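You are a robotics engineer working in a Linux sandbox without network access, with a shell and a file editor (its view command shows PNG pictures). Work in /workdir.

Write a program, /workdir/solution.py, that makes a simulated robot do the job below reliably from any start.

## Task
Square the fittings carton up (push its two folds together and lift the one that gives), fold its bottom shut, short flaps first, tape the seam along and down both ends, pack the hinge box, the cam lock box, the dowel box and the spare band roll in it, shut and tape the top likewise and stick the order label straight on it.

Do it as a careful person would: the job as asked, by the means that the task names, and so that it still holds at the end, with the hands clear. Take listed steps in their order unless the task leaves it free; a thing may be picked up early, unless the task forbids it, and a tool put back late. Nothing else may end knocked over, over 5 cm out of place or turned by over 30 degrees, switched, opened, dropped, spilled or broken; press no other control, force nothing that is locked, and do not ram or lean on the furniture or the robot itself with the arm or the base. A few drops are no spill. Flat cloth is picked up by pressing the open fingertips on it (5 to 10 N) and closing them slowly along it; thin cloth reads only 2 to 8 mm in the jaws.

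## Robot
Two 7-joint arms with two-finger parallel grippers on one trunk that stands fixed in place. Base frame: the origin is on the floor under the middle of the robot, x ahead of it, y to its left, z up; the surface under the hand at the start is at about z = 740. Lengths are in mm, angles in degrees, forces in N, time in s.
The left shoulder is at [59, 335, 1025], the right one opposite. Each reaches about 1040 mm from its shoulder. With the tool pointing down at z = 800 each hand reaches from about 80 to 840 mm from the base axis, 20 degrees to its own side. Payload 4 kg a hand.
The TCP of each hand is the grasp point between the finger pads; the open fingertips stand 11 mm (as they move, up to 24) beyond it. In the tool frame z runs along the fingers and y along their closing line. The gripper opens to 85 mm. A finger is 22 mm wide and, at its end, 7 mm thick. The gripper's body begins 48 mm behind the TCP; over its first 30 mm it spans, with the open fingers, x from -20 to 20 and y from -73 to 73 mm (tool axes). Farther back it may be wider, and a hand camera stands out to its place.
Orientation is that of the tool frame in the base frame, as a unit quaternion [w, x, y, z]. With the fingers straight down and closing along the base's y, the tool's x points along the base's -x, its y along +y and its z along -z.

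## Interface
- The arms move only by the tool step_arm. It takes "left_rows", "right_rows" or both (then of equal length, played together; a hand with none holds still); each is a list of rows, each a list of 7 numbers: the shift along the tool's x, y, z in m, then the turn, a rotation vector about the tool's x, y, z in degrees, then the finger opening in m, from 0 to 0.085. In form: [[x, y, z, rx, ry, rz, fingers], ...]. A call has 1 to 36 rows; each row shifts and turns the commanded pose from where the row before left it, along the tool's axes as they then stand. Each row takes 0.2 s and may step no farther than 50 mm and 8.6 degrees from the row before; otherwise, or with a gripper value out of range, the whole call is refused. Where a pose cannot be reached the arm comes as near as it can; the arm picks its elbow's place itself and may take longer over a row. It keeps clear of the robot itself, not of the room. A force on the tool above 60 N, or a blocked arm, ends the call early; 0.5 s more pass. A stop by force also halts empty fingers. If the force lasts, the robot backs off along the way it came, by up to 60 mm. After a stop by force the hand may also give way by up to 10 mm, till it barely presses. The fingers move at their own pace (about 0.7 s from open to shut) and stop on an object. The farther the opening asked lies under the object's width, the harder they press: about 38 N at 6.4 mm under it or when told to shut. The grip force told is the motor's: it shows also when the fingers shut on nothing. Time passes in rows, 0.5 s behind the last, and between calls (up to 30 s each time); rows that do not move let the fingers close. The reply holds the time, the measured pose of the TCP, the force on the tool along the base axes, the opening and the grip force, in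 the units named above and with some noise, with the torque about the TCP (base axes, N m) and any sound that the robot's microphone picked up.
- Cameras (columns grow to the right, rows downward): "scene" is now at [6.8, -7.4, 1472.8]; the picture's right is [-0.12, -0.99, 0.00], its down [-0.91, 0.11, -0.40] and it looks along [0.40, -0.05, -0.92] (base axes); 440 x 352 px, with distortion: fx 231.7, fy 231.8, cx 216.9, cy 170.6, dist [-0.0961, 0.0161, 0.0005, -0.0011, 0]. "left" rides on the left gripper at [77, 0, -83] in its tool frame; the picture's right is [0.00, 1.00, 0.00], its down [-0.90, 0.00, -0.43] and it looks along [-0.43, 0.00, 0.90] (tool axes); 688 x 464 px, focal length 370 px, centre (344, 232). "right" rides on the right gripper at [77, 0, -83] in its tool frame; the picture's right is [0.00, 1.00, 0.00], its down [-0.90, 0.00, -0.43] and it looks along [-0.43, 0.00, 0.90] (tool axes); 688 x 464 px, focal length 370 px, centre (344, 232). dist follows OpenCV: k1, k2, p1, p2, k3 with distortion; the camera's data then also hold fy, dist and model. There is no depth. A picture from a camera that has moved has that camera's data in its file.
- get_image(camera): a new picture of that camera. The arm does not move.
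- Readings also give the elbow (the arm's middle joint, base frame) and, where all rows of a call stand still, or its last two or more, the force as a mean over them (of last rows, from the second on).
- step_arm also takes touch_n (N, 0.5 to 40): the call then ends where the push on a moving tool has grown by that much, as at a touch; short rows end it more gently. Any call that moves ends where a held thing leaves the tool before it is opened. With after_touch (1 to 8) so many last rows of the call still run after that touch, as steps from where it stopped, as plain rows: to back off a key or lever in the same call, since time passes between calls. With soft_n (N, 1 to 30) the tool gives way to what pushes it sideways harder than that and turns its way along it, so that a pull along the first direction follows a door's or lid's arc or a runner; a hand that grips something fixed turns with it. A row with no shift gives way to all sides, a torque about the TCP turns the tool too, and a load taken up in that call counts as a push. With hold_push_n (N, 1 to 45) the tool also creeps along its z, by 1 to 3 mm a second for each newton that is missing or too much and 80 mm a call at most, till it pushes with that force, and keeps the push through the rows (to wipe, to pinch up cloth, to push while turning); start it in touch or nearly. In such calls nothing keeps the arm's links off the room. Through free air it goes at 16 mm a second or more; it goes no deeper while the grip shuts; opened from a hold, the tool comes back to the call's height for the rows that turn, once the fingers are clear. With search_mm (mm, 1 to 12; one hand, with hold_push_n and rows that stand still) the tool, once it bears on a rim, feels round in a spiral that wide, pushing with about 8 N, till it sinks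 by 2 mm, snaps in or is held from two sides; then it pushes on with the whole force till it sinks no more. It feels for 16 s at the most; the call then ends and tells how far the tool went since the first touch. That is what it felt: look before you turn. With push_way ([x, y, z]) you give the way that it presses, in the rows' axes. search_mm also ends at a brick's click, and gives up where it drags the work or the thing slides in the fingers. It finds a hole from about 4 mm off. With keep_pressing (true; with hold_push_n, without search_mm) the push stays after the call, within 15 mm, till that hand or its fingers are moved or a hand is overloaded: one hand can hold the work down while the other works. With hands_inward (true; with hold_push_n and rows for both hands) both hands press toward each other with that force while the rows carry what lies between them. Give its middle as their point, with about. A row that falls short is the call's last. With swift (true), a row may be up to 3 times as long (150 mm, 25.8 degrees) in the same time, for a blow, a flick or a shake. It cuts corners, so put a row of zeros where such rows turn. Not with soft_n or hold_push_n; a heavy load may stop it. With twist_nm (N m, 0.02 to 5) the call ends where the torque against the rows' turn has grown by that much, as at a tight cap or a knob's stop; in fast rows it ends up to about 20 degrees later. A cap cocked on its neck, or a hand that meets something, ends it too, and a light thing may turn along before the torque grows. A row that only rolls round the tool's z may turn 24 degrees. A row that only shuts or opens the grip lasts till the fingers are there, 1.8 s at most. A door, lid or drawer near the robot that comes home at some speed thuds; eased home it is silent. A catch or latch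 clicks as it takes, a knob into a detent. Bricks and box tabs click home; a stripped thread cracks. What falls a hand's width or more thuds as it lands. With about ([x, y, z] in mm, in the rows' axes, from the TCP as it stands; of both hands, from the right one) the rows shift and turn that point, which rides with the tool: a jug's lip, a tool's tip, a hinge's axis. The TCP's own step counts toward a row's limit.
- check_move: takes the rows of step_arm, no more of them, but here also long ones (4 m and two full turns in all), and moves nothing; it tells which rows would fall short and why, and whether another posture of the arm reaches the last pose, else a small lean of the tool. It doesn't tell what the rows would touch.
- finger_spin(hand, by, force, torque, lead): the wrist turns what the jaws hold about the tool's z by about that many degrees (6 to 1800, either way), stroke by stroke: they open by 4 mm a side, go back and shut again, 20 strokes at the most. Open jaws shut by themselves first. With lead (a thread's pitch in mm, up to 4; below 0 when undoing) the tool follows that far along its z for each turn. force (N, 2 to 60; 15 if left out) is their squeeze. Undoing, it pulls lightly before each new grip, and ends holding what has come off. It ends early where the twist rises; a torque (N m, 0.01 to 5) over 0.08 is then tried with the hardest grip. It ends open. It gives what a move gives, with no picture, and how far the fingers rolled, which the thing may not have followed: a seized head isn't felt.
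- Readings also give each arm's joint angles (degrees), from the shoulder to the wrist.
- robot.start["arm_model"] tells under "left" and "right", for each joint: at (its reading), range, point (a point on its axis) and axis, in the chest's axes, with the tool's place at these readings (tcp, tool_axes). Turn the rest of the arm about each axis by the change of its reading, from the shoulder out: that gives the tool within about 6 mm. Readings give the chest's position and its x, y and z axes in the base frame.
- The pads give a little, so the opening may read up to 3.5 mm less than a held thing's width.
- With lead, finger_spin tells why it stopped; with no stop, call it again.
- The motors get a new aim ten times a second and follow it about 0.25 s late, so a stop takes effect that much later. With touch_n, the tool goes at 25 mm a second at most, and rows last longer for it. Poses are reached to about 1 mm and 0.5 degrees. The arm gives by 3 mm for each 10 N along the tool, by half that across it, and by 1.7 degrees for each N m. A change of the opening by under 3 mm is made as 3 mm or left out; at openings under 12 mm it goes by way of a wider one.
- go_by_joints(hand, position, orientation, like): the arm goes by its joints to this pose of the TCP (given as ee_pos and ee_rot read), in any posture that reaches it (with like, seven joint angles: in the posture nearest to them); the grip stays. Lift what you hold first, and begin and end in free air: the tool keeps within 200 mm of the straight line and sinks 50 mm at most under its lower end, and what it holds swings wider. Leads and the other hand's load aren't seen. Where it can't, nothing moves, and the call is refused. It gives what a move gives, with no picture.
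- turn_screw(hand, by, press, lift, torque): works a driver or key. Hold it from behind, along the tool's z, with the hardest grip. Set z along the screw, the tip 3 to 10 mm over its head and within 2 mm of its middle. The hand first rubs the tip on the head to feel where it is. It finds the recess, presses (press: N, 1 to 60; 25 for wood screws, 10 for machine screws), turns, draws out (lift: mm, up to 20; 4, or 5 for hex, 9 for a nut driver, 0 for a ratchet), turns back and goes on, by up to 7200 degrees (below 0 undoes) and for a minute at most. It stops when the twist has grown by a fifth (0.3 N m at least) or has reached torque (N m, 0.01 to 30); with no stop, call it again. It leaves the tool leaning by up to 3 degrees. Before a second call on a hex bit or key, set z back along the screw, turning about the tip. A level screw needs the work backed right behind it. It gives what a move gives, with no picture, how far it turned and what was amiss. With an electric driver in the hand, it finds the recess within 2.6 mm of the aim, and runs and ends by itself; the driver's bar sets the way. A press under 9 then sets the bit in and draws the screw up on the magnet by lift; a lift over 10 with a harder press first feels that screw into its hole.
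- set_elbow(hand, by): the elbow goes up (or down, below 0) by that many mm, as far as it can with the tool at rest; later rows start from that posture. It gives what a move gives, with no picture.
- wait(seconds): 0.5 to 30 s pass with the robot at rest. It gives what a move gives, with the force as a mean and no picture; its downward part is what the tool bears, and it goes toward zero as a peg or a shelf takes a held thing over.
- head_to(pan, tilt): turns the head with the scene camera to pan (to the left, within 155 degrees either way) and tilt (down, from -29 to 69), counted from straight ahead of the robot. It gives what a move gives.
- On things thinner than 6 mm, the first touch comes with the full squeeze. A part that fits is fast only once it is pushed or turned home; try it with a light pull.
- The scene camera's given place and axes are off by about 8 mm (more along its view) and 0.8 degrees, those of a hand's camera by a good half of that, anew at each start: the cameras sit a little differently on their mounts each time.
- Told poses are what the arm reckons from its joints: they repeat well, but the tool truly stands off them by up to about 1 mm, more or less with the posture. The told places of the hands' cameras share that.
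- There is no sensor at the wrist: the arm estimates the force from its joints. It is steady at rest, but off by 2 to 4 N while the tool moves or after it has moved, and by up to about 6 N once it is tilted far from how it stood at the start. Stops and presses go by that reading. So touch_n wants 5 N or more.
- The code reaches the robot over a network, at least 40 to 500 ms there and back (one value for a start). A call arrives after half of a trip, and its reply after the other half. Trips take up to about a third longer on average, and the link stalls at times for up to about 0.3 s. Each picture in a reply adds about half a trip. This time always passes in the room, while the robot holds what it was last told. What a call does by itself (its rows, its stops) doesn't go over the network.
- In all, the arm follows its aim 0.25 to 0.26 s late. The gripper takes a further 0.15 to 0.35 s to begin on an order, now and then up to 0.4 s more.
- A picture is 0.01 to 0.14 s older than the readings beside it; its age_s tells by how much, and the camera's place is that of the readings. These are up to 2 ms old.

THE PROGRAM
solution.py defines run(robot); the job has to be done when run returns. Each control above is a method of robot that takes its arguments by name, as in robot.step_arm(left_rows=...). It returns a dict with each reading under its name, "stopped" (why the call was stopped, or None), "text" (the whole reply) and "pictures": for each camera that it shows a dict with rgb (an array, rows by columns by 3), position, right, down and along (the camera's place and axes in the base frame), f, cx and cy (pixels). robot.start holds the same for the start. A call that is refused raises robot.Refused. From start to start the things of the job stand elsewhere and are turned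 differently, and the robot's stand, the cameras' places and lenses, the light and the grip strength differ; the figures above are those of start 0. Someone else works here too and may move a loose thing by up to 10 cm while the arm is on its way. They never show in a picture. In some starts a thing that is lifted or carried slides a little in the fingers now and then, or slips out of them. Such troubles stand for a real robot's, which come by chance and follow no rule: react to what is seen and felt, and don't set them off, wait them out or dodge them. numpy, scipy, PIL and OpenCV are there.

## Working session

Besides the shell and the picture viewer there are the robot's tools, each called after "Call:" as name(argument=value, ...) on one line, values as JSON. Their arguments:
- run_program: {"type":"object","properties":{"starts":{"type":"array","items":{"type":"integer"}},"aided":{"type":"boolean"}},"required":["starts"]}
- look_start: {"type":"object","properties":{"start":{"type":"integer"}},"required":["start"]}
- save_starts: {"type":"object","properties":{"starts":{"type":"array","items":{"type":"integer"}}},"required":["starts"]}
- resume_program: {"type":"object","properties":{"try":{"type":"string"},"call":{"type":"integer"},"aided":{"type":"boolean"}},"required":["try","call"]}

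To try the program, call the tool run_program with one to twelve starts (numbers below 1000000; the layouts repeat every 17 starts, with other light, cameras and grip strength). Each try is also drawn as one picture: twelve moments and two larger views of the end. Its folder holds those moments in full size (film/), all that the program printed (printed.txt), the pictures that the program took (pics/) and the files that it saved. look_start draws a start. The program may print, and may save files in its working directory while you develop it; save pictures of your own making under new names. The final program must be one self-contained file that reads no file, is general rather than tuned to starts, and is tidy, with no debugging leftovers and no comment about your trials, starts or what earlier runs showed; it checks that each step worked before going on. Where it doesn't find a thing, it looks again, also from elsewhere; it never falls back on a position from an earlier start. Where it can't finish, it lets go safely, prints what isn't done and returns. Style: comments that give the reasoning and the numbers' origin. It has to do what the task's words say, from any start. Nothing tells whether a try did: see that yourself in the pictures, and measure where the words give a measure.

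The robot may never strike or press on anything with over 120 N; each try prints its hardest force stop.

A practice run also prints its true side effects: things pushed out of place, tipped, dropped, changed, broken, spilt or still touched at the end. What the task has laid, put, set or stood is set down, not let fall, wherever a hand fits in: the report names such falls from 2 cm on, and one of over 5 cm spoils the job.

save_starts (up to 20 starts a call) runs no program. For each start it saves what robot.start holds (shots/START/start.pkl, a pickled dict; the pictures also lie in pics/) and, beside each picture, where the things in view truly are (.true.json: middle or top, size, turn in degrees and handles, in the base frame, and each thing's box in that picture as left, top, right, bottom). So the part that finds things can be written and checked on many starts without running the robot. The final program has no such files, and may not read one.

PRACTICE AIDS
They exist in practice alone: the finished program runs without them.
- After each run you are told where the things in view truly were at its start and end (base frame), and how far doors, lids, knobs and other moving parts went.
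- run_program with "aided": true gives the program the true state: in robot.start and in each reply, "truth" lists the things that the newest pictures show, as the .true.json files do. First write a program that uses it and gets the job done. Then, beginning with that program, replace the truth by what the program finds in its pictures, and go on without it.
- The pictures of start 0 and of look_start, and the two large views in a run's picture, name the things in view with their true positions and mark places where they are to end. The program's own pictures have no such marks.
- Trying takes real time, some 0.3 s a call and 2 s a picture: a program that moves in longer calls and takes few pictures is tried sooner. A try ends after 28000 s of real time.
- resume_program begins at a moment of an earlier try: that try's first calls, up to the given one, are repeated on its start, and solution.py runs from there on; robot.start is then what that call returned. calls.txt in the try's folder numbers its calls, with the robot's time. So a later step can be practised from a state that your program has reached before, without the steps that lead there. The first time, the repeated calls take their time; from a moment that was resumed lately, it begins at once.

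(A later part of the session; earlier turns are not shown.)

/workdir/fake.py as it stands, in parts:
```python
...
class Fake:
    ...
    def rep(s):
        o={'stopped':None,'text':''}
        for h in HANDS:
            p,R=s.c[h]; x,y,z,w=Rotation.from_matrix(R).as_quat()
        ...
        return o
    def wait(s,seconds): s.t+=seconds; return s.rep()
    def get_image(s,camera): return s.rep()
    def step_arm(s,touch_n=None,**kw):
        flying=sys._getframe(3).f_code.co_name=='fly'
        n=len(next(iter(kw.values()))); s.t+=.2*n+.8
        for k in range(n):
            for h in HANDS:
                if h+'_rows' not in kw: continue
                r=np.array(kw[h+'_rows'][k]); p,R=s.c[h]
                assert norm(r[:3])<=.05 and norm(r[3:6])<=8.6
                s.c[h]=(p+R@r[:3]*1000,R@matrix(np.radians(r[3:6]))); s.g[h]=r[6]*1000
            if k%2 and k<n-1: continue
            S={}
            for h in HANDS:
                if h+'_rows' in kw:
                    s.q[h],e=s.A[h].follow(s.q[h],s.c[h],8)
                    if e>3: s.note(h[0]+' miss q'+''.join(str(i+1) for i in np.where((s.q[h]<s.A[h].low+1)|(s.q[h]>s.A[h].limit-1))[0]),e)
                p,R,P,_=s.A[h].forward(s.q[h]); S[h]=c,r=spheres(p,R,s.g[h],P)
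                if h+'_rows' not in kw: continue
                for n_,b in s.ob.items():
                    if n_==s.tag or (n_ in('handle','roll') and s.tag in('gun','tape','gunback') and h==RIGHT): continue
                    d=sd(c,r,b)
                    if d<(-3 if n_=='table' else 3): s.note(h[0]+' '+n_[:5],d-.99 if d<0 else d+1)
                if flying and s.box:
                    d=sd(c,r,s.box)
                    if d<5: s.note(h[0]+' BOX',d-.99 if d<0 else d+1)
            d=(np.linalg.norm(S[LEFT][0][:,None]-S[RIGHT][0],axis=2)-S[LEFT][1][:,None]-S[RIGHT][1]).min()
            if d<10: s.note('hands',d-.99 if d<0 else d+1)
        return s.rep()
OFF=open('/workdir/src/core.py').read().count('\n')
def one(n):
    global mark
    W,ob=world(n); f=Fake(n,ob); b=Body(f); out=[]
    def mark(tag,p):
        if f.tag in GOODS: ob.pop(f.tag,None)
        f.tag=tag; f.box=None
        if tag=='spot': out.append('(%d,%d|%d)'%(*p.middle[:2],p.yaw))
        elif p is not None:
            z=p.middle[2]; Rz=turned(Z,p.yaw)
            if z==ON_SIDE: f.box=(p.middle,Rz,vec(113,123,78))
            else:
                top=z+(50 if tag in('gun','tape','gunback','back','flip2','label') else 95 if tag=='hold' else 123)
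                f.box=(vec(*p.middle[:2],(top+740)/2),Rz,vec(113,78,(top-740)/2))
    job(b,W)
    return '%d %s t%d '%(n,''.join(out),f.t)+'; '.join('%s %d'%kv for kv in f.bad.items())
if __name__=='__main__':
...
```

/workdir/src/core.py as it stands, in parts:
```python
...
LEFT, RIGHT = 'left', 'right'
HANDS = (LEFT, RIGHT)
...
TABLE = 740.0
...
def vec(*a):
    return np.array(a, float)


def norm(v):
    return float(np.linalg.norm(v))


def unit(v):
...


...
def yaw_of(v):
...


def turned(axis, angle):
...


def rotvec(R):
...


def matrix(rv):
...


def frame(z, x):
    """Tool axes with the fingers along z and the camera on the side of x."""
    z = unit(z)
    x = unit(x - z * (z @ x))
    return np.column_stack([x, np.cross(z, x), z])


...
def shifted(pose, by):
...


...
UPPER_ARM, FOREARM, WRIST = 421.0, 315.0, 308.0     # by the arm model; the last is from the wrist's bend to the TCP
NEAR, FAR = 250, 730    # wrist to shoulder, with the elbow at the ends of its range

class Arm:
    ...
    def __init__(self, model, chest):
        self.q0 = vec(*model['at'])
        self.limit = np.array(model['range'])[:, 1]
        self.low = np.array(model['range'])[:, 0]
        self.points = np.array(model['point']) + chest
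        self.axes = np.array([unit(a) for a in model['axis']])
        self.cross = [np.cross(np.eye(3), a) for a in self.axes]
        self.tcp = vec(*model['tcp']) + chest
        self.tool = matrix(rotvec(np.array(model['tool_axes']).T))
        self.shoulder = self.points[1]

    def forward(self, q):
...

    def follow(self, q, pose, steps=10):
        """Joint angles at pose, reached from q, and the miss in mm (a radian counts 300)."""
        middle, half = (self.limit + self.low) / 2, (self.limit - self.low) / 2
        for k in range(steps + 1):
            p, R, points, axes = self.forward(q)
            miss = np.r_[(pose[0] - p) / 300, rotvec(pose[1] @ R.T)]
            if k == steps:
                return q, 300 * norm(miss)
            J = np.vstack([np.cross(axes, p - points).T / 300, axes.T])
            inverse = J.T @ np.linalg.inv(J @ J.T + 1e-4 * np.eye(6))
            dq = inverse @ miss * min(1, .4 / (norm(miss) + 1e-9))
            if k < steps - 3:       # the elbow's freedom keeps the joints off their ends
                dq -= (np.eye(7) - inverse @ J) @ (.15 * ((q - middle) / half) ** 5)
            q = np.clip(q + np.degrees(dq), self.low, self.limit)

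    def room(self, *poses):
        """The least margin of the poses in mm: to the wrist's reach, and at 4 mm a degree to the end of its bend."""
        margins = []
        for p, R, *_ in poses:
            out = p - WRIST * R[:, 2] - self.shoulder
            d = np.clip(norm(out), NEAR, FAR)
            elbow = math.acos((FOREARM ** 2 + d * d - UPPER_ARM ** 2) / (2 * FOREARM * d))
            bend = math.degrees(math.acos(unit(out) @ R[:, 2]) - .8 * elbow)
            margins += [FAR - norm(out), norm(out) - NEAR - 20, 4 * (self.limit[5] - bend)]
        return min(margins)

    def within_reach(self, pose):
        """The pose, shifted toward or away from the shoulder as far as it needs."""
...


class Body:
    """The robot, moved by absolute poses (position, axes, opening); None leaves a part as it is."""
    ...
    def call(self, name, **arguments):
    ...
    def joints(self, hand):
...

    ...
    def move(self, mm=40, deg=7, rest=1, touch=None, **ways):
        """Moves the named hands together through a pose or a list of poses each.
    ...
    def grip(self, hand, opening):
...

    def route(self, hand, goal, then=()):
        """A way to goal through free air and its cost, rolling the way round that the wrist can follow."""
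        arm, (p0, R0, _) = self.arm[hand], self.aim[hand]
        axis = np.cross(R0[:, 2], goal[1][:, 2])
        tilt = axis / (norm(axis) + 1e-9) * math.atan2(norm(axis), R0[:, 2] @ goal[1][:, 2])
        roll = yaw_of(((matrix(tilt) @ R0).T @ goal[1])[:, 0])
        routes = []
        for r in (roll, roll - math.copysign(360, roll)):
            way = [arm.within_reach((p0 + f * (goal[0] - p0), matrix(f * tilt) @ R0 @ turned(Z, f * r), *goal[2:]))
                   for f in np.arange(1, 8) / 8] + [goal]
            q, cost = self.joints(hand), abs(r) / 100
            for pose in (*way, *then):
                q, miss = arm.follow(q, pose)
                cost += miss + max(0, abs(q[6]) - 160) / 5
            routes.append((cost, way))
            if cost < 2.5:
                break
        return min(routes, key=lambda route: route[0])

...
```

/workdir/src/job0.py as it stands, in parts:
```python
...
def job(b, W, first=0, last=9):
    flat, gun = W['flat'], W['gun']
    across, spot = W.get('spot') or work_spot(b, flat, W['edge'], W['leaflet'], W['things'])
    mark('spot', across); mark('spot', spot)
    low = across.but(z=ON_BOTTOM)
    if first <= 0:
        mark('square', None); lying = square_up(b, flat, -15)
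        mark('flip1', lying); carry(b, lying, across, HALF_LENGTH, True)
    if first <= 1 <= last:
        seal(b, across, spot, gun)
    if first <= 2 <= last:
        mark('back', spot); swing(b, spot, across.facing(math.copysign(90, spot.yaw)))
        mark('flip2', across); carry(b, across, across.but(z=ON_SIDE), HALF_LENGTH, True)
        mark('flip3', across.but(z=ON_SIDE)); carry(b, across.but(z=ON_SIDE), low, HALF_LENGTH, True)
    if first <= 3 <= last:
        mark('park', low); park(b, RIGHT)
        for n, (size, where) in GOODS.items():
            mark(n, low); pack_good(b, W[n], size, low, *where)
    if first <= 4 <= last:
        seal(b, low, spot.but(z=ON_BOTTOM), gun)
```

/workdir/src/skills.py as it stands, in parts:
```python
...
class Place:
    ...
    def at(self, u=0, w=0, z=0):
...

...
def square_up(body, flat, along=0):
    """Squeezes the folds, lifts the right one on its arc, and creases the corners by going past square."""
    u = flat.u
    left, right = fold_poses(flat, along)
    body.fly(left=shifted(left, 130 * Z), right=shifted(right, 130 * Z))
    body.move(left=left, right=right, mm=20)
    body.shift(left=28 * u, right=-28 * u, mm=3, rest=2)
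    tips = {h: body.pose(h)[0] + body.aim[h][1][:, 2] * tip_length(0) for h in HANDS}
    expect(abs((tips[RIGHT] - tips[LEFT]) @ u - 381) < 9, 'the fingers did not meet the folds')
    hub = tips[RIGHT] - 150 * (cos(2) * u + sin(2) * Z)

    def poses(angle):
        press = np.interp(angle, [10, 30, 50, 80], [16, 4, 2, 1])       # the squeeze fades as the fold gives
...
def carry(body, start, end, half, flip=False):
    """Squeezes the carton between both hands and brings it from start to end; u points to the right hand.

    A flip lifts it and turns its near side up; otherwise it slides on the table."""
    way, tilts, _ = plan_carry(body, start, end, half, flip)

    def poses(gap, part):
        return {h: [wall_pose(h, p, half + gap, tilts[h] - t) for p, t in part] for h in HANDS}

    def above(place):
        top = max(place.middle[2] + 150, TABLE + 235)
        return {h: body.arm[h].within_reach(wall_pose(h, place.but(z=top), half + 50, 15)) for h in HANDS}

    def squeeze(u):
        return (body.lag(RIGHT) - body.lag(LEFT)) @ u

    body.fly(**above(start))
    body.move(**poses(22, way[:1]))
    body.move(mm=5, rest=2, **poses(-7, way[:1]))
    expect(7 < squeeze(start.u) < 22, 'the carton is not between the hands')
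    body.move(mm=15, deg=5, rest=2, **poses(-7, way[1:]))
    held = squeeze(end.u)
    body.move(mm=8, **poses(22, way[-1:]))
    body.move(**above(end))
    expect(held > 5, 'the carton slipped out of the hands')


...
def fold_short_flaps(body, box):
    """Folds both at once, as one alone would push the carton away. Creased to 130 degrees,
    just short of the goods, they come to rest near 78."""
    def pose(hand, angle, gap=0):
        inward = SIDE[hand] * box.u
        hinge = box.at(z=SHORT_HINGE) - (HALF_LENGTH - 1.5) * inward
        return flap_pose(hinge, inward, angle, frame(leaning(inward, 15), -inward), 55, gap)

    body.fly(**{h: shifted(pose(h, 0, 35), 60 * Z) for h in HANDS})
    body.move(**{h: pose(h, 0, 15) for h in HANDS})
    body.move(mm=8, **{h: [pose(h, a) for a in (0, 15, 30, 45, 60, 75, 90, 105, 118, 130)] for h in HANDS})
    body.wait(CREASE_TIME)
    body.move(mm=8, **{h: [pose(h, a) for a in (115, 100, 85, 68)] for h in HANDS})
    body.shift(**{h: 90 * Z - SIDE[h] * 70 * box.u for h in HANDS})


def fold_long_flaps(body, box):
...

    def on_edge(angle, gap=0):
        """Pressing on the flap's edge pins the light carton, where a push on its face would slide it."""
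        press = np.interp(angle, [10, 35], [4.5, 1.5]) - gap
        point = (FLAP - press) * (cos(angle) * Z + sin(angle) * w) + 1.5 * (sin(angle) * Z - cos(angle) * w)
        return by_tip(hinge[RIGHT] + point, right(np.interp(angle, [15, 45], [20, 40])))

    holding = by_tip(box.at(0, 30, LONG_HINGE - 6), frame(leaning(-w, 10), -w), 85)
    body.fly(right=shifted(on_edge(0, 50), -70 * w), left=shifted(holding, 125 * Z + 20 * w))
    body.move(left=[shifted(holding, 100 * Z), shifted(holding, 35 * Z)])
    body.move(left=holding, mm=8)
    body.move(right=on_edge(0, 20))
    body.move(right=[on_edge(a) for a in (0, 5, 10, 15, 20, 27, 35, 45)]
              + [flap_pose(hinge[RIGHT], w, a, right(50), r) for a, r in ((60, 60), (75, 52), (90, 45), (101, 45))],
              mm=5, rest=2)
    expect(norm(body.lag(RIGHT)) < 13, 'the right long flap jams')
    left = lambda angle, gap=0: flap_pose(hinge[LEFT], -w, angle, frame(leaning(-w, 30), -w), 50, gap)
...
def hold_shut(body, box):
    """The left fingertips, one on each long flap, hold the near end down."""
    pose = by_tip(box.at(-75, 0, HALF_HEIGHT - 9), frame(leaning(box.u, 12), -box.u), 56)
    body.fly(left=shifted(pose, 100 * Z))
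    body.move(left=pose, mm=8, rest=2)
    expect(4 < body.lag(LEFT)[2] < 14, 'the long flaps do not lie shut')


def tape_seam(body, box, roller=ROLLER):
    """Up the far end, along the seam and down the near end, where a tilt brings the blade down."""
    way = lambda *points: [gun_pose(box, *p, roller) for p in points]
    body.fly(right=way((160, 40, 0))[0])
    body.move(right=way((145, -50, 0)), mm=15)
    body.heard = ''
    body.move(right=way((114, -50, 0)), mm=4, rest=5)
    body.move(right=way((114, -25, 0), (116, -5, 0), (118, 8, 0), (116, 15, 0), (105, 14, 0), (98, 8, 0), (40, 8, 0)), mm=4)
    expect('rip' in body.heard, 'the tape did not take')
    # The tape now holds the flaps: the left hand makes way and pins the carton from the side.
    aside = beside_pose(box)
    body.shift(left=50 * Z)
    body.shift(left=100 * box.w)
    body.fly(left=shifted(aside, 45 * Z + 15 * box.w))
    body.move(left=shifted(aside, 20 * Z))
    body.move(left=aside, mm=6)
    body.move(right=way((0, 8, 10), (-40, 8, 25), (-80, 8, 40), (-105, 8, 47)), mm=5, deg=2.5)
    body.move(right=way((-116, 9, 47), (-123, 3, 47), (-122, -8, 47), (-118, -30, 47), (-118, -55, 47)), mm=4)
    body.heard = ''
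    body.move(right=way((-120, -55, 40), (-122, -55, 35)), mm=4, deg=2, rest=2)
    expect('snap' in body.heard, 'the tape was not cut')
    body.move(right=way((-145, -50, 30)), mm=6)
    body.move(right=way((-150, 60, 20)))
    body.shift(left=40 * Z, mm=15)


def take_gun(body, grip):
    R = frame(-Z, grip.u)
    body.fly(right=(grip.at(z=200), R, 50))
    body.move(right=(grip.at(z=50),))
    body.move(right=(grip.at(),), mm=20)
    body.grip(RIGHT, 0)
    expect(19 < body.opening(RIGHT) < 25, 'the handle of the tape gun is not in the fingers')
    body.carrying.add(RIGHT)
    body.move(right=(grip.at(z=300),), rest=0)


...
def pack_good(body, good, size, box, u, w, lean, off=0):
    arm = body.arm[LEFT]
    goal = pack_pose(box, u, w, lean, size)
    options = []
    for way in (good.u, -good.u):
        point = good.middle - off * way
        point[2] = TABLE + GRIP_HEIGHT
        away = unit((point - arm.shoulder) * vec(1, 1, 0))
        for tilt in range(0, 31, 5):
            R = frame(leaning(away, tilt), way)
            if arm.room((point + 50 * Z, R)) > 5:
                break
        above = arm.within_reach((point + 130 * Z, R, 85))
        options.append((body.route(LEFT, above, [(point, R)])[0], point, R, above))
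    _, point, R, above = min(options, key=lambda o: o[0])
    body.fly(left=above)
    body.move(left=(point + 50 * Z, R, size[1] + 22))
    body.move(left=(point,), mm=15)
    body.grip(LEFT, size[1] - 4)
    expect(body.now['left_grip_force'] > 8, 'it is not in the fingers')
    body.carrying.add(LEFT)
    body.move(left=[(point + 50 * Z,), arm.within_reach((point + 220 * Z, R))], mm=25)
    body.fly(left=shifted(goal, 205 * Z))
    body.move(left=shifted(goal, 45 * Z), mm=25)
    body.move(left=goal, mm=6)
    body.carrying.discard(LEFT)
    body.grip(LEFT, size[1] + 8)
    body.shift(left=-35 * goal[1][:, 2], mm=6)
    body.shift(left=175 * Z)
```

```bash
cd /workdir
python3 - <<'E'
s=open('src/core.py').read()
old=s[s.index("    def follow(self"):s.index("    def room(self")]
new='''    def _jacobian(self, q):
        p, R, points, axes = self.forward(q)
        return p, R, np.vstack([np.einsum('ijk,ik->ji', SKEW(axes), p - points) / 300, axes.T])

    def follow(self, q, pose):
        """The joints at pose and the miss in mm, if the arm goes there from q by the least joint motion, as it does."""
        for _ in range(12):
            p, R, J = self._jacobian(q)
            miss = np.r_[(pose[0] - p) / 300, rotvec(pose[1] @ R.T)]
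            if norm(miss) < .005:
                break
            dq = J.T @ np.linalg.solve(J @ J.T + 1e-4 * np.eye(6), miss * min(1, .25 / norm(miss)))
            q = np.clip(q + np.degrees(dq), -self.limit + 2 * self.middle, self.limit)
        return q, 300 * norm(miss)

    def swivel(self, q):
        """How far the elbow is swung outward from straight up, about the line from shoulder to wrist."""
        points = self.forward(q)[2]
        line = unit(points[5] - points[1])
        up = unit(Z - line * line[2])
        elbow = points[3] - points[1]
        return math.degrees(math.atan2(elbow @ np.cross(up, line) * np.sign(self.shoulder[1]), elbow @ up))

    def postures(self, q):
        """Other joint angles for the same pose, with the elbow swung either way."""
        pose, first = self.forward(q)[:2], np.linalg.svd(self._jacobian(q)[2])[2][-1]
        for way in (first, -first):
            other = q
            for _ in range(5):
                free = np.linalg.svd(self._jacobian(other)[2])[2][-1]
                way = free * np.sign(free @ way)
                other, miss = self.follow(other + 20 * way, pose)
                if miss > 2 or (abs(other - self.middle) > self.limit - self.middle - 3).any():
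                    break
                yield other

    def strain(self, q, poses):
        """How badly the arm follows the poses from q: misses, joints near their ends, the elbow inward or low."""
        worst = 0
        for pose in poses:
            q, miss = self.follow(q, pose)
            ends = np.maximum(0, abs(q - self.middle) - (self.limit - self.middle - END_MARGIN))
            swivel = self.swivel(q)
            worst = max(worst, max(0, miss - 2) + (ends ** 2).sum() / 15
                        + (max(0, 5 - swivel) / 10) ** 2 + (max(0, swivel - 50) / 20) ** 2)
        return worst

'''
s=s.replace(old,new)
s=s.replace('''        self.limit = np.array(model['range'])[:, 1]
        self.low = np.array(model['range'])[:, 0]
''','''        self.limit, self.middle = np.max(model['range'], 1), np.mean(model['range'], 1)
''').replace("self.cross = [np.cross(np.eye(3), a) for a in self.axes]","self.cross = SKEW(self.axes)")
s=s.replace("SKEW(","skew(").replace('''def frame(z, x):''','''def skew(vectors):
    """The matrices of the cross products with these vectors."""
    return np.tensordot(vectors, [[[0, 0, 0], [0, 0, -1], [0, 1, 0]], [[0, 0, 1], [0, 0, 0], [-1, 0, 0]],
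                                  [[0, -1, 0], [1, 0, 0], [0, 0, 0]]], 1)


def frame(z, x):''')
s=s.replace("NEAR, FAR = 250, 730 ","END_MARGIN = vec(20, 15, 20, 6, 20, 12, 20)         # degrees that each joint should stay off its ends\nNEAR, FAR = 250, 730 ")
old=s[s.index("    def route(self"):]
new='''    def route(self, hand, goal):
        """The strain and the poses of a way to goal through free air, rolling the way round that suits the wrist."""
        arm, (p0, R0, _) = self.arm[hand], self.aim[hand]
        axis = np.cross(R0[:, 2], goal[1][:, 2])
        tilt = axis / (norm(axis) + 1e-9) * math.atan2(norm(axis), R0[:, 2] @ goal[1][:, 2])
        roll = yaw_of(((matrix(tilt) @ R0).T @ goal[1])[:, 0])
        routes = []
        for r in (roll, roll - math.copysign(360, roll)):
            way = [arm.within_reach((p0 + f * (goal[0] - p0), matrix(f * tilt) @ R0 @ turned(Z, f * r), *goal[2:]))
                   for f in np.arange(1, 8) / 8] + [goal]
            routes.append((arm.strain(self.joints(hand), way) + abs(r) / 100, way))
            if routes[0][0] < 4:
                break
        return min(routes, key=lambda route: route[0])

    def settle(self, hand, poses):
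        """In free air: swings the elbow to where the arm follows these poses best, if that gains anything."""
        arm, q = self.arm[hand], self.joints(hand)
        now = arm.strain(q, poses)
        if now < 2:
            return
        strain, best = min(((arm.strain(other, poses) + norm(other - q) / 100, other) for other in arm.postures(q)),
                           key=lambda option: option[0], default=(now, q))
        if strain < now - 1:
            p, R, _ = self.aim[hand]
            try:
                self.call('go_by_joints', hand=hand, position=p.tolist(), like=best.tolist(),
                          orientation=np.roll(Rotation.from_matrix(R).as_quat(), 1).tolist())
            except Trouble:
                pass        # the arm then finds a posture as it goes

    def fly(self, **goals):
        """Takes each hand through free air to a pose, or to the first of a list, ready for the rest of it."""
        goals = {h: goal if isinstance(goal, list) else [goal] for h, goal in goals.items()}
        ways = {}
        for h, poses in goals.items():
            strain, ways[h] = self.route(h, poses[0])
            if strain > 12:
                self.settle(h, ways[h])
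        self.move(mm=48, deg=8.4, **ways)
        for h, poses in goals.items():
            self.settle(h, poses)
'''
s=s.replace(old,new)
open('src/core.py','w').write(s)

s=open('src/skills.py').read()
s=s.replace("body.fly(left=shifted(left, 130 * Z), right=shifted(right, 130 * Z))","body.fly(left=[shifted(left, 130 * Z), left], right=[shifted(right, 130 * Z), right, shifted(right, 140 * Z - 150 * u)])")
s=s.replace("    body.fly(**above(start))\n","    body.fly(**{h: [pose] + poses(0, way)[h] for h, pose in above(start).items()})\n")
s=s.replace("body.fly(**{h: shifted(pose(h, 0, 35), 60 * Z) for h in HANDS})","body.fly(**{h: [shifted(pose(h, 0, 35), 60 * Z), pose(h, 130)] for h in HANDS})")
s=s.replace("body.fly(right=shifted(on_edge(0, 50), -70 * w), left=shifted(holding, 125 * Z + 20 * w))","body.fly(right=[shifted(on_edge(0, 50), -70 * w), on_edge(0), on_edge(60)], left=[shifted(holding, 125 * Z + 20 * w), holding])")
s=s.replace("body.fly(left=shifted(pose, 100 * Z))","body.fly(left=[shifted(pose, 100 * Z), pose])")
s=s.replace("body.fly(right=way((160, 40, 0))[0])","body.fly(right=way((160, 40, 0), (145, -50, 0), (118, 8, 0), (40, 8, 0), (-40, 8, 25), (-120, 8, 47), (-145, -50, 30)))")
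s=s.replace("body.fly(right=(grip.at(z=200), R, 50))","body.fly(right=[(grip.at(z=200), R, 50), (grip.at(), R)])")
s=s.replace("body.route(LEFT, above, [(point, R)])[0]","body.route(LEFT, above)[0]").replace("body.fly(left=above)","body.fly(left=[above, (point, R)])").replace("body.fly(left=shifted(goal, 205 * Z))","body.fly(left=[shifted(goal, 205 * Z), goal])")
s=s.replace("top = max(place.middle[2] + 150, TABLE + 235)","top = max(place.middle[2] + 175, TABLE + 245)")
open('src/skills.py','w').write(s)

s=open('fake.py').read()
s=s.replace("s.A[h].follow(s.q[h],s.c[h],8)","s.A[h].follow(s.q[h],s.c[h])").replace("(s.q[h]<s.A[h].low+1)|(s.q[h]>s.A[h].limit-1)","abs(s.q[h]-s.A[h].middle)>s.A[h].limit-s.A[h].middle-1")
s=s.replace("    def get_image(","    def go_by_joints(s,hand,position,orientation,like): s.q[hand]=vec(*like); s.t+=2; s.nj+=1; return s.rep()\n    def get_image(").replace("s.t=0","s.t=0; s.nj=0").replace("'%d %s t%d '%(n,''.join(out),f.t)","'%d %s t%d j%d '%(n,''.join(out),f.t,f.nj)")
s=s.replace("if e>3:","if e>8:")
open('fake.py','w').write(s)
E
sed -i 's/lying = square_up(b, flat, -15)/lying = square_up(b, flat, -30)/' src/job0.py; time python3 fake.py;  grep -n "body.fly\|body.move(\*\*above" src/skills.py | cut -c1-60
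```

```text
0 (509,-43|-90)(459,-83|20) t688 j14 back:135 r miss q7 137; flip2:131 r miss q67 192; flip3:131 r miss q67 198; park:37 r miss q67 88; hinge b:317 l miss q1 238; dowel b:310 l miss q16 210; cam loc:317 l miss q1 143; spare b:310 l miss q1 176; short:169 l miss q1 151; swing:131 l miss q67 27; long:191 l miss q15 319; hold:229 l miss q15 539; tape:245 l miss q15 529
1 (605,98|-90)(615,118|-20) t715 j32 square:52 r miss q46 509; square:52 r table -139; square:52 r roll -72; square:52 r handl -24; flip1:131 r miss q4 45; flip1:135 l miss q4 20; swing:132 r roll 3
2 (618,139|-90)(608,159|-15) t678 j21 swing:135 r miss q7 19
3 (555,26|-90)(555,46|5) t714 j27 flip1:132 r miss q4 9; back:138 l miss q5 140; flip3:132 r miss q7 235
4 (635,136|-90)(605,156|-15) t675 j15 square:53 r handl 3
5 (557,-10|-90)(557,30|5) t689 j17 back:138 l miss q5 159; flip2:135 l miss q7 199; flip3:131 l miss q7 104; dowel b:312 l cam l 3; swing:135 l miss q7 133; long:191 l miss q7 60
6 (619,86|-90)(579,146|-25) t656 j9 square:53 r roll -12; cam loc:310 l BOX -4
7 (579,117|-90)(579,117|-30) t649 j11 square:53 l dowel 2; dowel b:310 l BOX 2; spare b:310 l leaf -1; tape:251 r miss q5 32; gunback:272 r miss q5 24
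8 (525,-65|-90)(525,-45|10) t695 j26 square:53 l spare 2; square:53 r handl 3; back:135 r miss q7 160; flip2:131 r miss q67 109; flip2:135 r roll -14; flip3:135 l miss q6 9; flip3:135 r roll -15; cam loc:310 l BOX -1
9 (615,175|-90)(605,155|-15) t679 j20 swing:135 r miss q7 11
10 (581,0|-90)(571,120|-30) t687 j11 flip3:137 r roll 2; cam loc:312 l leaf -6
11 (639,113|-90)(629,113|-15) t693 j19 swing:131 l BOX 5; swing:135 r miss q7 41; long:191 r miss q7 28; flip3:132 l dowel 3
12 (519,-10|-90)(469,-70|20) t708 j25 back:138 l miss q5 9; back:135 r miss q7 132; flip2:131 r miss q67 189; flip3:131 r miss q67 194; park:37 r miss q67 80
13 (579,27|-90)(579,107|-30) t677 j11 square:76 r miss q7 15
14 (613,81|-90)(613,81|-10) t662 j15 square:53 r roll -11; swing:135 r miss q7 81; long:191 r miss q7 67; dowel b:310 l BOX 3
15 (625,-59|-90)(585,0|0) t658 j15 flip1:135 l miss q46 196; flip1:135 l table -34; swing:135 l miss q7 171; long:191 l miss q7 118; hinge b:317 l miss q 128; spare b:317 l miss q47 226; spare b:317 l BOX -26; short:169 l miss q7 131
16 (555,15|-90)(545,95|-30) t670 j21 flip1:132 r miss q4 20; tape:251 r miss q5 60; flip2:135 l miss q4 572
37:    body.fly(**{h: (vec(500, beside / 2 + SIDE[h] * 360, 
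52:    body.fly(left=[shifted(left, 130 * Z), left], right=[
131:    body.fly(**{h: [pose] + poses(0, way)[h] for h, pose
138:    body.move(**above(end))
169:    body.fly(**{h: [shifted(pose(h, 0, 35), 60 * Z), pos
191:    body.fly(right=[shifted(on_edge(0, 50), -70 * w), on
229:    body.fly(left=[shifted(pose, 100 * Z), pose])
237:    body.fly(right=way((160, 40, 0), (145, -50, 0), (118
247:    body.fly(left=shifted(aside, 45 * Z + 15 * box.w))
262:    body.fly(right=[(grip.at(z=200), R, 50), (grip.at(),
272:    body.fly(right=(grip.at(z=300), frame(-Z, grip.u)))
310:    body.fly(left=[above, (point, R)])
317:    body.fly(left=[shifted(goal, 205 * Z), goal])
real	0m35.559s
user	1m6.721s
sys	0m0.100s
```

```bash
cd /workdir && ls && ls src && wc -l src/*
```

```text
__pycache__
dev
fake.py
feas.py
feas2.py
fit.py
fit2.py
kin.py
last.sh
lg.sh
m.py
mk.sh
pics
runs
see.sh
shots
solution.py
src
start0
summ.py
summ2.py
ut.py
v
core.py
dbg.py
e1.py
job0.py
plan.py
skills.py
  341 src/core.py
   36 src/dbg.py
   16 src/e1.py
   33 src/job0.py
   33 src/plan.py
  323 src/skills.py
  782 total
```

```bash
cd /workdir && cat src/core.py
```

```text
import math
import re

import cv2
import numpy as np
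from scipy.optimize import least_squares, minimize
from scipy.spatial.transform import Rotation

LEFT, RIGHT = 'left', 'right'
HANDS = (LEFT, RIGHT)
SIDE = {LEFT: 1, RIGHT: -1}
X, Y, Z = np.eye(3)
TABLE = 740.0


class Trouble(Exception):
    """A step did not work out."""


class Slipped(Trouble):
    """What a hand carried has left its fingers."""


def expect(good, what):
    if not good:
        raise Trouble(what)


# ---------------------------------------------------------------- geometry

def vec(*a):
    return np.array(a, float)


def norm(v):
    return float(np.linalg.norm(v))


def unit(v):
    return np.asarray(v, float) / norm(v)


def sin(a):
    return math.sin(math.radians(a))


def cos(a):
    return math.cos(math.radians(a))


def wrap(a, period=360):
    return (a + period / 2) % period - period / 2


def heading(yaw):
    return vec(cos(yaw), sin(yaw), 0)


def yaw_of(v):
    return math.degrees(math.atan2(v[1], v[0]))


def turned(axis, angle):
    return Rotation.from_rotvec(unit(axis) * math.radians(angle)).as_matrix()


def rotvec(R):
    return Rotation.from_matrix(R).as_rotvec()


def matrix(rv):
    return Rotation.from_rotvec(rv).as_matrix()


def skew(vectors):
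    """The matrices of the cross products with these vectors."""
    return np.tensordot(vectors, [[[0, 0, 0], [0, 0, -1], [0, 1, 0]], [[0, 0, 1], [0, 0, 0], [-1, 0, 0]],
                                  [[0, -1, 0], [1, 0, 0], [0, 0, 0]]], 1)


def frame(z, x):
    """Tool axes with the fingers along z and the camera on the side of x."""
    z = unit(z)
    x = unit(x - z * (z @ x))
    return np.column_stack([x, np.cross(z, x), z])


def leaning(way, angle):
    """Direction of fingers that point down and, by angle, toward way."""
    return -Z * cos(angle) + way * sin(angle)


def tip_length(opening):
    """How far the fingertips stand beyond the TCP; they swing on an arc."""
    return float(np.interp(opening, [0, 20, 40, 60, 85], [23, 23.5, 21.8, 18, 10.3]))


def by_tip(point, R, opening=0):
    """The pose that has the middle between the fingertips at point."""
    return point - R[:, 2] * tip_length(opening), R, opening


def shifted(pose, by):
    return (pose[0] + by,) + tuple(pose[1:])


# ---------------------------------------------------------------- the arms

UPPER_ARM, FOREARM, WRIST = 421.0, 315.0, 308.0     # by the arm model; the last is from the wrist's bend to the TCP
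END_MARGIN = vec(20, 15, 20, 6, 20, 12, 20)         # degrees that each joint should stay off its ends
NEAR, FAR = 250, 730    # wrist to shoulder, with the elbow at the ends of its range


class Arm:
    """Kinematics from the robot's own arm model, to choose poses that it can follow."""

    def __init__(self, model, chest):
        self.q0 = vec(*model['at'])
        self.limit, self.middle = np.max(model['range'], 1), np.mean(model['range'], 1)
        self.points = np.array(model['point']) + chest
        self.axes = np.array([unit(a) for a in model['axis']])
        self.cross = skew(self.axes)
        self.tcp = vec(*model['tcp']) + chest
        self.tool = matrix(rotvec(np.array(model['tool_axes']).T))
        self.shoulder = self.points[1]

    def forward(self, q):
        R, t, points, axes = np.eye(3), np.zeros(3), [], []
        for p, a, K, d in zip(self.points, self.axes, self.cross, np.radians(q - self.q0)):
            points.append(R @ p + t)
            axes.append(R @ a)
            R = R @ (np.eye(3) + math.sin(d) * K + (1 - math.cos(d)) * K @ K)
            t = points[-1] - R @ p
        return R @ self.tcp + t, R @ self.tool, np.array(points), np.array(axes)

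    def _jacobian(self, q):
        p, R, points, axes = self.forward(q)
        return p, R, np.vstack([np.einsum('ijk,ik->ji', skew(axes), p - points) / 300, axes.T])

    def follow(self, q, pose):
        """The joints at pose and the miss in mm, if the arm goes there from q by the least joint motion, as it does."""
        for _ in range(12):
            p, R, J = self._jacobian(q)
            miss = np.r_[(pose[0] - p) / 300, rotvec(pose[1] @ R.T)]
            if norm(miss) < .005:
                break
            dq = J.T @ np.linalg.solve(J @ J.T + 1e-4 * np.eye(6), miss * min(1, .25 / norm(miss)))
            q = np.clip(q + np.degrees(dq), -self.limit + 2 * self.middle, self.limit)
        return q, 300 * norm(miss)

    def swivel(self, q):
        """How far the elbow is swung outward from straight up, about the line from shoulder to wrist."""
        points = self.forward(q)[2]
        line = unit(points[5] - points[1])
        up = unit(Z - line * line[2])
        elbow = points[3] - points[1]
        return math.degrees(math.atan2(elbow @ np.cross(up, line) * np.sign(self.shoulder[1]), elbow @ up))

    def postures(self, q):
        """Other joint angles for the same pose, with the elbow swung either way."""
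        pose, first = self.forward(q)[:2], np.linalg.svd(self._jacobian(q)[2])[2][-1]
        for way in (first, -first):
            other = q
            for _ in range(5):
                free = np.linalg.svd(self._jacobian(other)[2])[2][-1]
                way = free * np.sign(free @ way)
                other, miss = self.follow(other + 20 * way, pose)
                if miss > 2 or (abs(other - self.middle) > self.limit - self.middle - 3).any():
                    break
                yield other

    def strain(self, q, poses):
        """How badly the arm follows the poses from q: misses, joints near their ends, the elbow inward or low."""
        worst = 0
        for pose in poses:
            q, miss = self.follow(q, pose)
            ends = np.maximum(0, abs(q - self.middle) - (self.limit - self.middle - END_MARGIN))
            swivel = self.swivel(q)
            worst = max(worst, max(0, miss - 2) + (ends ** 2).sum() / 15
                        + (max(0, 5 - swivel) / 10) ** 2 + (max(0, swivel - 50) / 20) ** 2)
        return worst

    def room(self, *poses):
        """The least margin of the poses in mm: to the wrist's reach, and at 4 mm a degree to the end of its bend."""
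        margins = []
        for p, R, *_ in poses:
            out = p - WRIST * R[:, 2] - self.shoulder
            d = np.clip(norm(out), NEAR, FAR)
            elbow = math.acos((FOREARM ** 2 + d * d - UPPER_ARM ** 2) / (2 * FOREARM * d))
            bend = math.degrees(math.acos(unit(out) @ R[:, 2]) - .8 * elbow)
            margins += [FAR - norm(out), norm(out) - NEAR - 20, 4 * (self.limit[5] - bend)]
        return min(margins)

    def within_reach(self, pose):
        """The pose, shifted toward or away from the shoulder as far as it needs."""
        out = unit(pose[0] - WRIST * pose[1][:, 2] - self.shoulder)
        tries = [shifted(pose, d * out) for d in (0, -15, 15, -30, 30, -50, 50, -75, 75, -100)]
        return max(tries, key=lambda t: min(self.room(t), 15))


class Body:
    """The robot, moved by absolute poses (position, axes, opening); None leaves a part as it is."""

    def __init__(self, robot):
        self.robot, self.now = robot, dict(robot.start)
        chest = vec(*self.now['chest position'])
        self.arm = {h: Arm(self.now['arm_model'][h], chest) for h in HANDS}
        self.aim = {h: (*self.pose(h), min(85, self.opening(h))) for h in HANDS}
        self.carrying = set()
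        self.heard = ''

    def call(self, name, **arguments):
        try:
            reply = getattr(self.robot, name)(**arguments)
        except self.robot.Refused as refusal:
            raise Trouble(f'the robot refused {name}: {refusal}')
        self.now.update(reply)
        self.heard += ' '.join(re.findall('heard:(.*)', reply['text']))
        return reply

    def pose(self, hand):
        w, x, y, z = self.now[hand + '_ee_rot']
        return vec(*self.now[hand + '_ee_pos']), Rotation.from_quat([x, y, z, w]).as_matrix()

    def opening(self, hand):
        return self.now[hand + '_opening']

    def joints(self, hand):
        return vec(*self.now[hand + '_joint angles'])

    def force(self, hand):
        return vec(*self.now[hand + '_wrist_force'])

    def lag(self, hand):
        """How far the tool is held off its aim: about 0.7 mm per newton, and less noisy than the force."""
        return self.pose(hand)[0] - self.aim[hand][0]

    def wait(self, seconds):
        self.call('wait', seconds=seconds)

    def _rows(self, ways, mm, deg):
        """Cuts ways of equal length into steps of at most mm and deg."""
        rows, last = [], dict(self.aim)
        for goals in zip(*ways.values()):
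            legs, n = {}, 1
            for h, goal in zip(ways, goals):
                new = tuple(a if b is None else b for a, b in zip(last[h], (*goal, None, None)))
                shift, turn = new[0] - last[h][0], rotvec(last[h][1].T @ new[1])
                n = max(n, math.ceil(max(norm(shift) / mm, math.degrees(norm(turn)) / deg) - 1e-6))
                legs[h], last[h] = (last[h], shift, turn, new[2]), new
            rows += [{h: (old[0] + shift * k / n, old[1] @ matrix(turn * k / n), opening)
                      for h, (old, shift, turn, opening) in legs.items()} for k in range(1, n + 1)]
        return rows

    def move(self, mm=40, deg=7, rest=1, touch=None, **ways):
        """Moves the named hands together through a pose or a list of poses each.

        Returns whether it ended at a touch."""
        ways = {h: way if isinstance(way, list) else [way] for h, way in ways.items()}
        rows = self._rows(ways, mm, deg)
        rows += rows[-1:] * rest
        stops = 0
        while rows:
            before, batch = dict(self.aim), {h + '_rows': [] for h in rows[0]}
            for row in rows[:36]:
                for h, (p, R, opening) in row.items():
                    p0, R0, _ = self.aim[h]
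                    step = [*R0.T @ (p - p0) / 1000, *np.degrees(rotvec(R0.T @ R)), opening / 1000]
                    batch[h + '_rows'].append([float(v) for v in step])
                    self.aim[h] = row[h]
            stop = self.call('step_arm', **batch, **({'touch_n': touch} if touch else {}))['stopped']
            if not stop:
                rows = rows[36:]
                continue
            # Any stop sets the aims of both hands to where they are.
            self.aim = {h: (*self.pose(h), self.aim[h][2]) for h in HANDS}
            if touch and 'touch' in stop:
                return True
            expect('left the tool' in stop and stops < 4, stop)
            if any(h + ' hand' in stop for h in self.carrying):
                raise Slipped('it slipped out of the fingers')
            # Two fingertips that only rested on card count as a grip too: go on from there.
            stops += 1
            done = re.search(r'row (\d+)', stop)
            rows = [{**before, **row} for row in rows[min(int(done[1]) if done else len(rows), len(rows), 36) - 1:]]
            rows = self._rows({h: [rows[0][h]] for h in HANDS}, mm, deg) + rows[1:]
        for h in ways:
            if norm(self.lag(h)) > 24:
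                self.aim[h] = (*self.pose(h), self.aim[h][2])
                raise Trouble(f'the {h} hand did not get where it was sent')
        return False

    def shift(self, opening=None, mm=40, rest=1, **shifts):
        ways = {h: (self.aim[h][0] + by, None, opening) for h, by in shifts.items()}
        return self.move(mm=mm, rest=rest, **ways)

    def grip(self, hand, opening):
        self.move(rest=3, **{hand: (None, None, opening)})

    def route(self, hand, goal):
        """The strain and the poses of a way to goal through free air, rolling the way round that suits the wrist."""
        arm, (p0, R0, _) = self.arm[hand], self.aim[hand]
        axis = np.cross(R0[:, 2], goal[1][:, 2])
        tilt = axis / (norm(axis) + 1e-9) * math.atan2(norm(axis), R0[:, 2] @ goal[1][:, 2])
        roll = yaw_of(((matrix(tilt) @ R0).T @ goal[1])[:, 0])
        routes = []
        for r in (roll, roll - math.copysign(360, roll)):
            way = [arm.within_reach((p0 + f * (goal[0] - p0), matrix(f * tilt) @ R0 @ turned(Z, f * r), *goal[2:]))
                   for f in np.arange(1, 8) / 8] + [goal]
            routes.append((arm.strain(self.joints(hand), way) + abs(r) / 100, way))
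            if routes[0][0] < 4:
                break
        return min(routes, key=lambda route: route[0])

    def settle(self, hand, poses):
        """In free air: swings the elbow to where the arm follows these poses best, if that gains anything."""
        arm, q = self.arm[hand], self.joints(hand)
        now = arm.strain(q, poses)
        if now < 2:
            return
        strain, best = min(((arm.strain(other, poses) + norm(other - q) / 100, other) for other in arm.postures(q)),
                           key=lambda option: option[0], default=(now, q))
        if strain < now - 1:
            p, R, _ = self.aim[hand]
            try:
                self.call('go_by_joints', hand=hand, position=p.tolist(), like=best.tolist(),
                          orientation=np.roll(Rotation.from_matrix(R).as_quat(), 1).tolist())
            except Trouble:
                pass        # the arm then finds a posture as it goes

    def fly(self, **goals):
        """Takes each hand through free air to a pose, or to the first of a list, ready for the rest of it."""
        goals = {h: goal if isinstance(goal, list) else [goal] for h, goal in goals.items()}
        ways = {}
        for h, poses in goals.items():
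            strain, ways[h] = self.route(h, poses[0])
            if strain > 12:
                self.settle(h, ways[h])
        self.move(mm=48, deg=8.4, **ways)
        for h, poses in goals.items():
            self.settle(h, poses)
```

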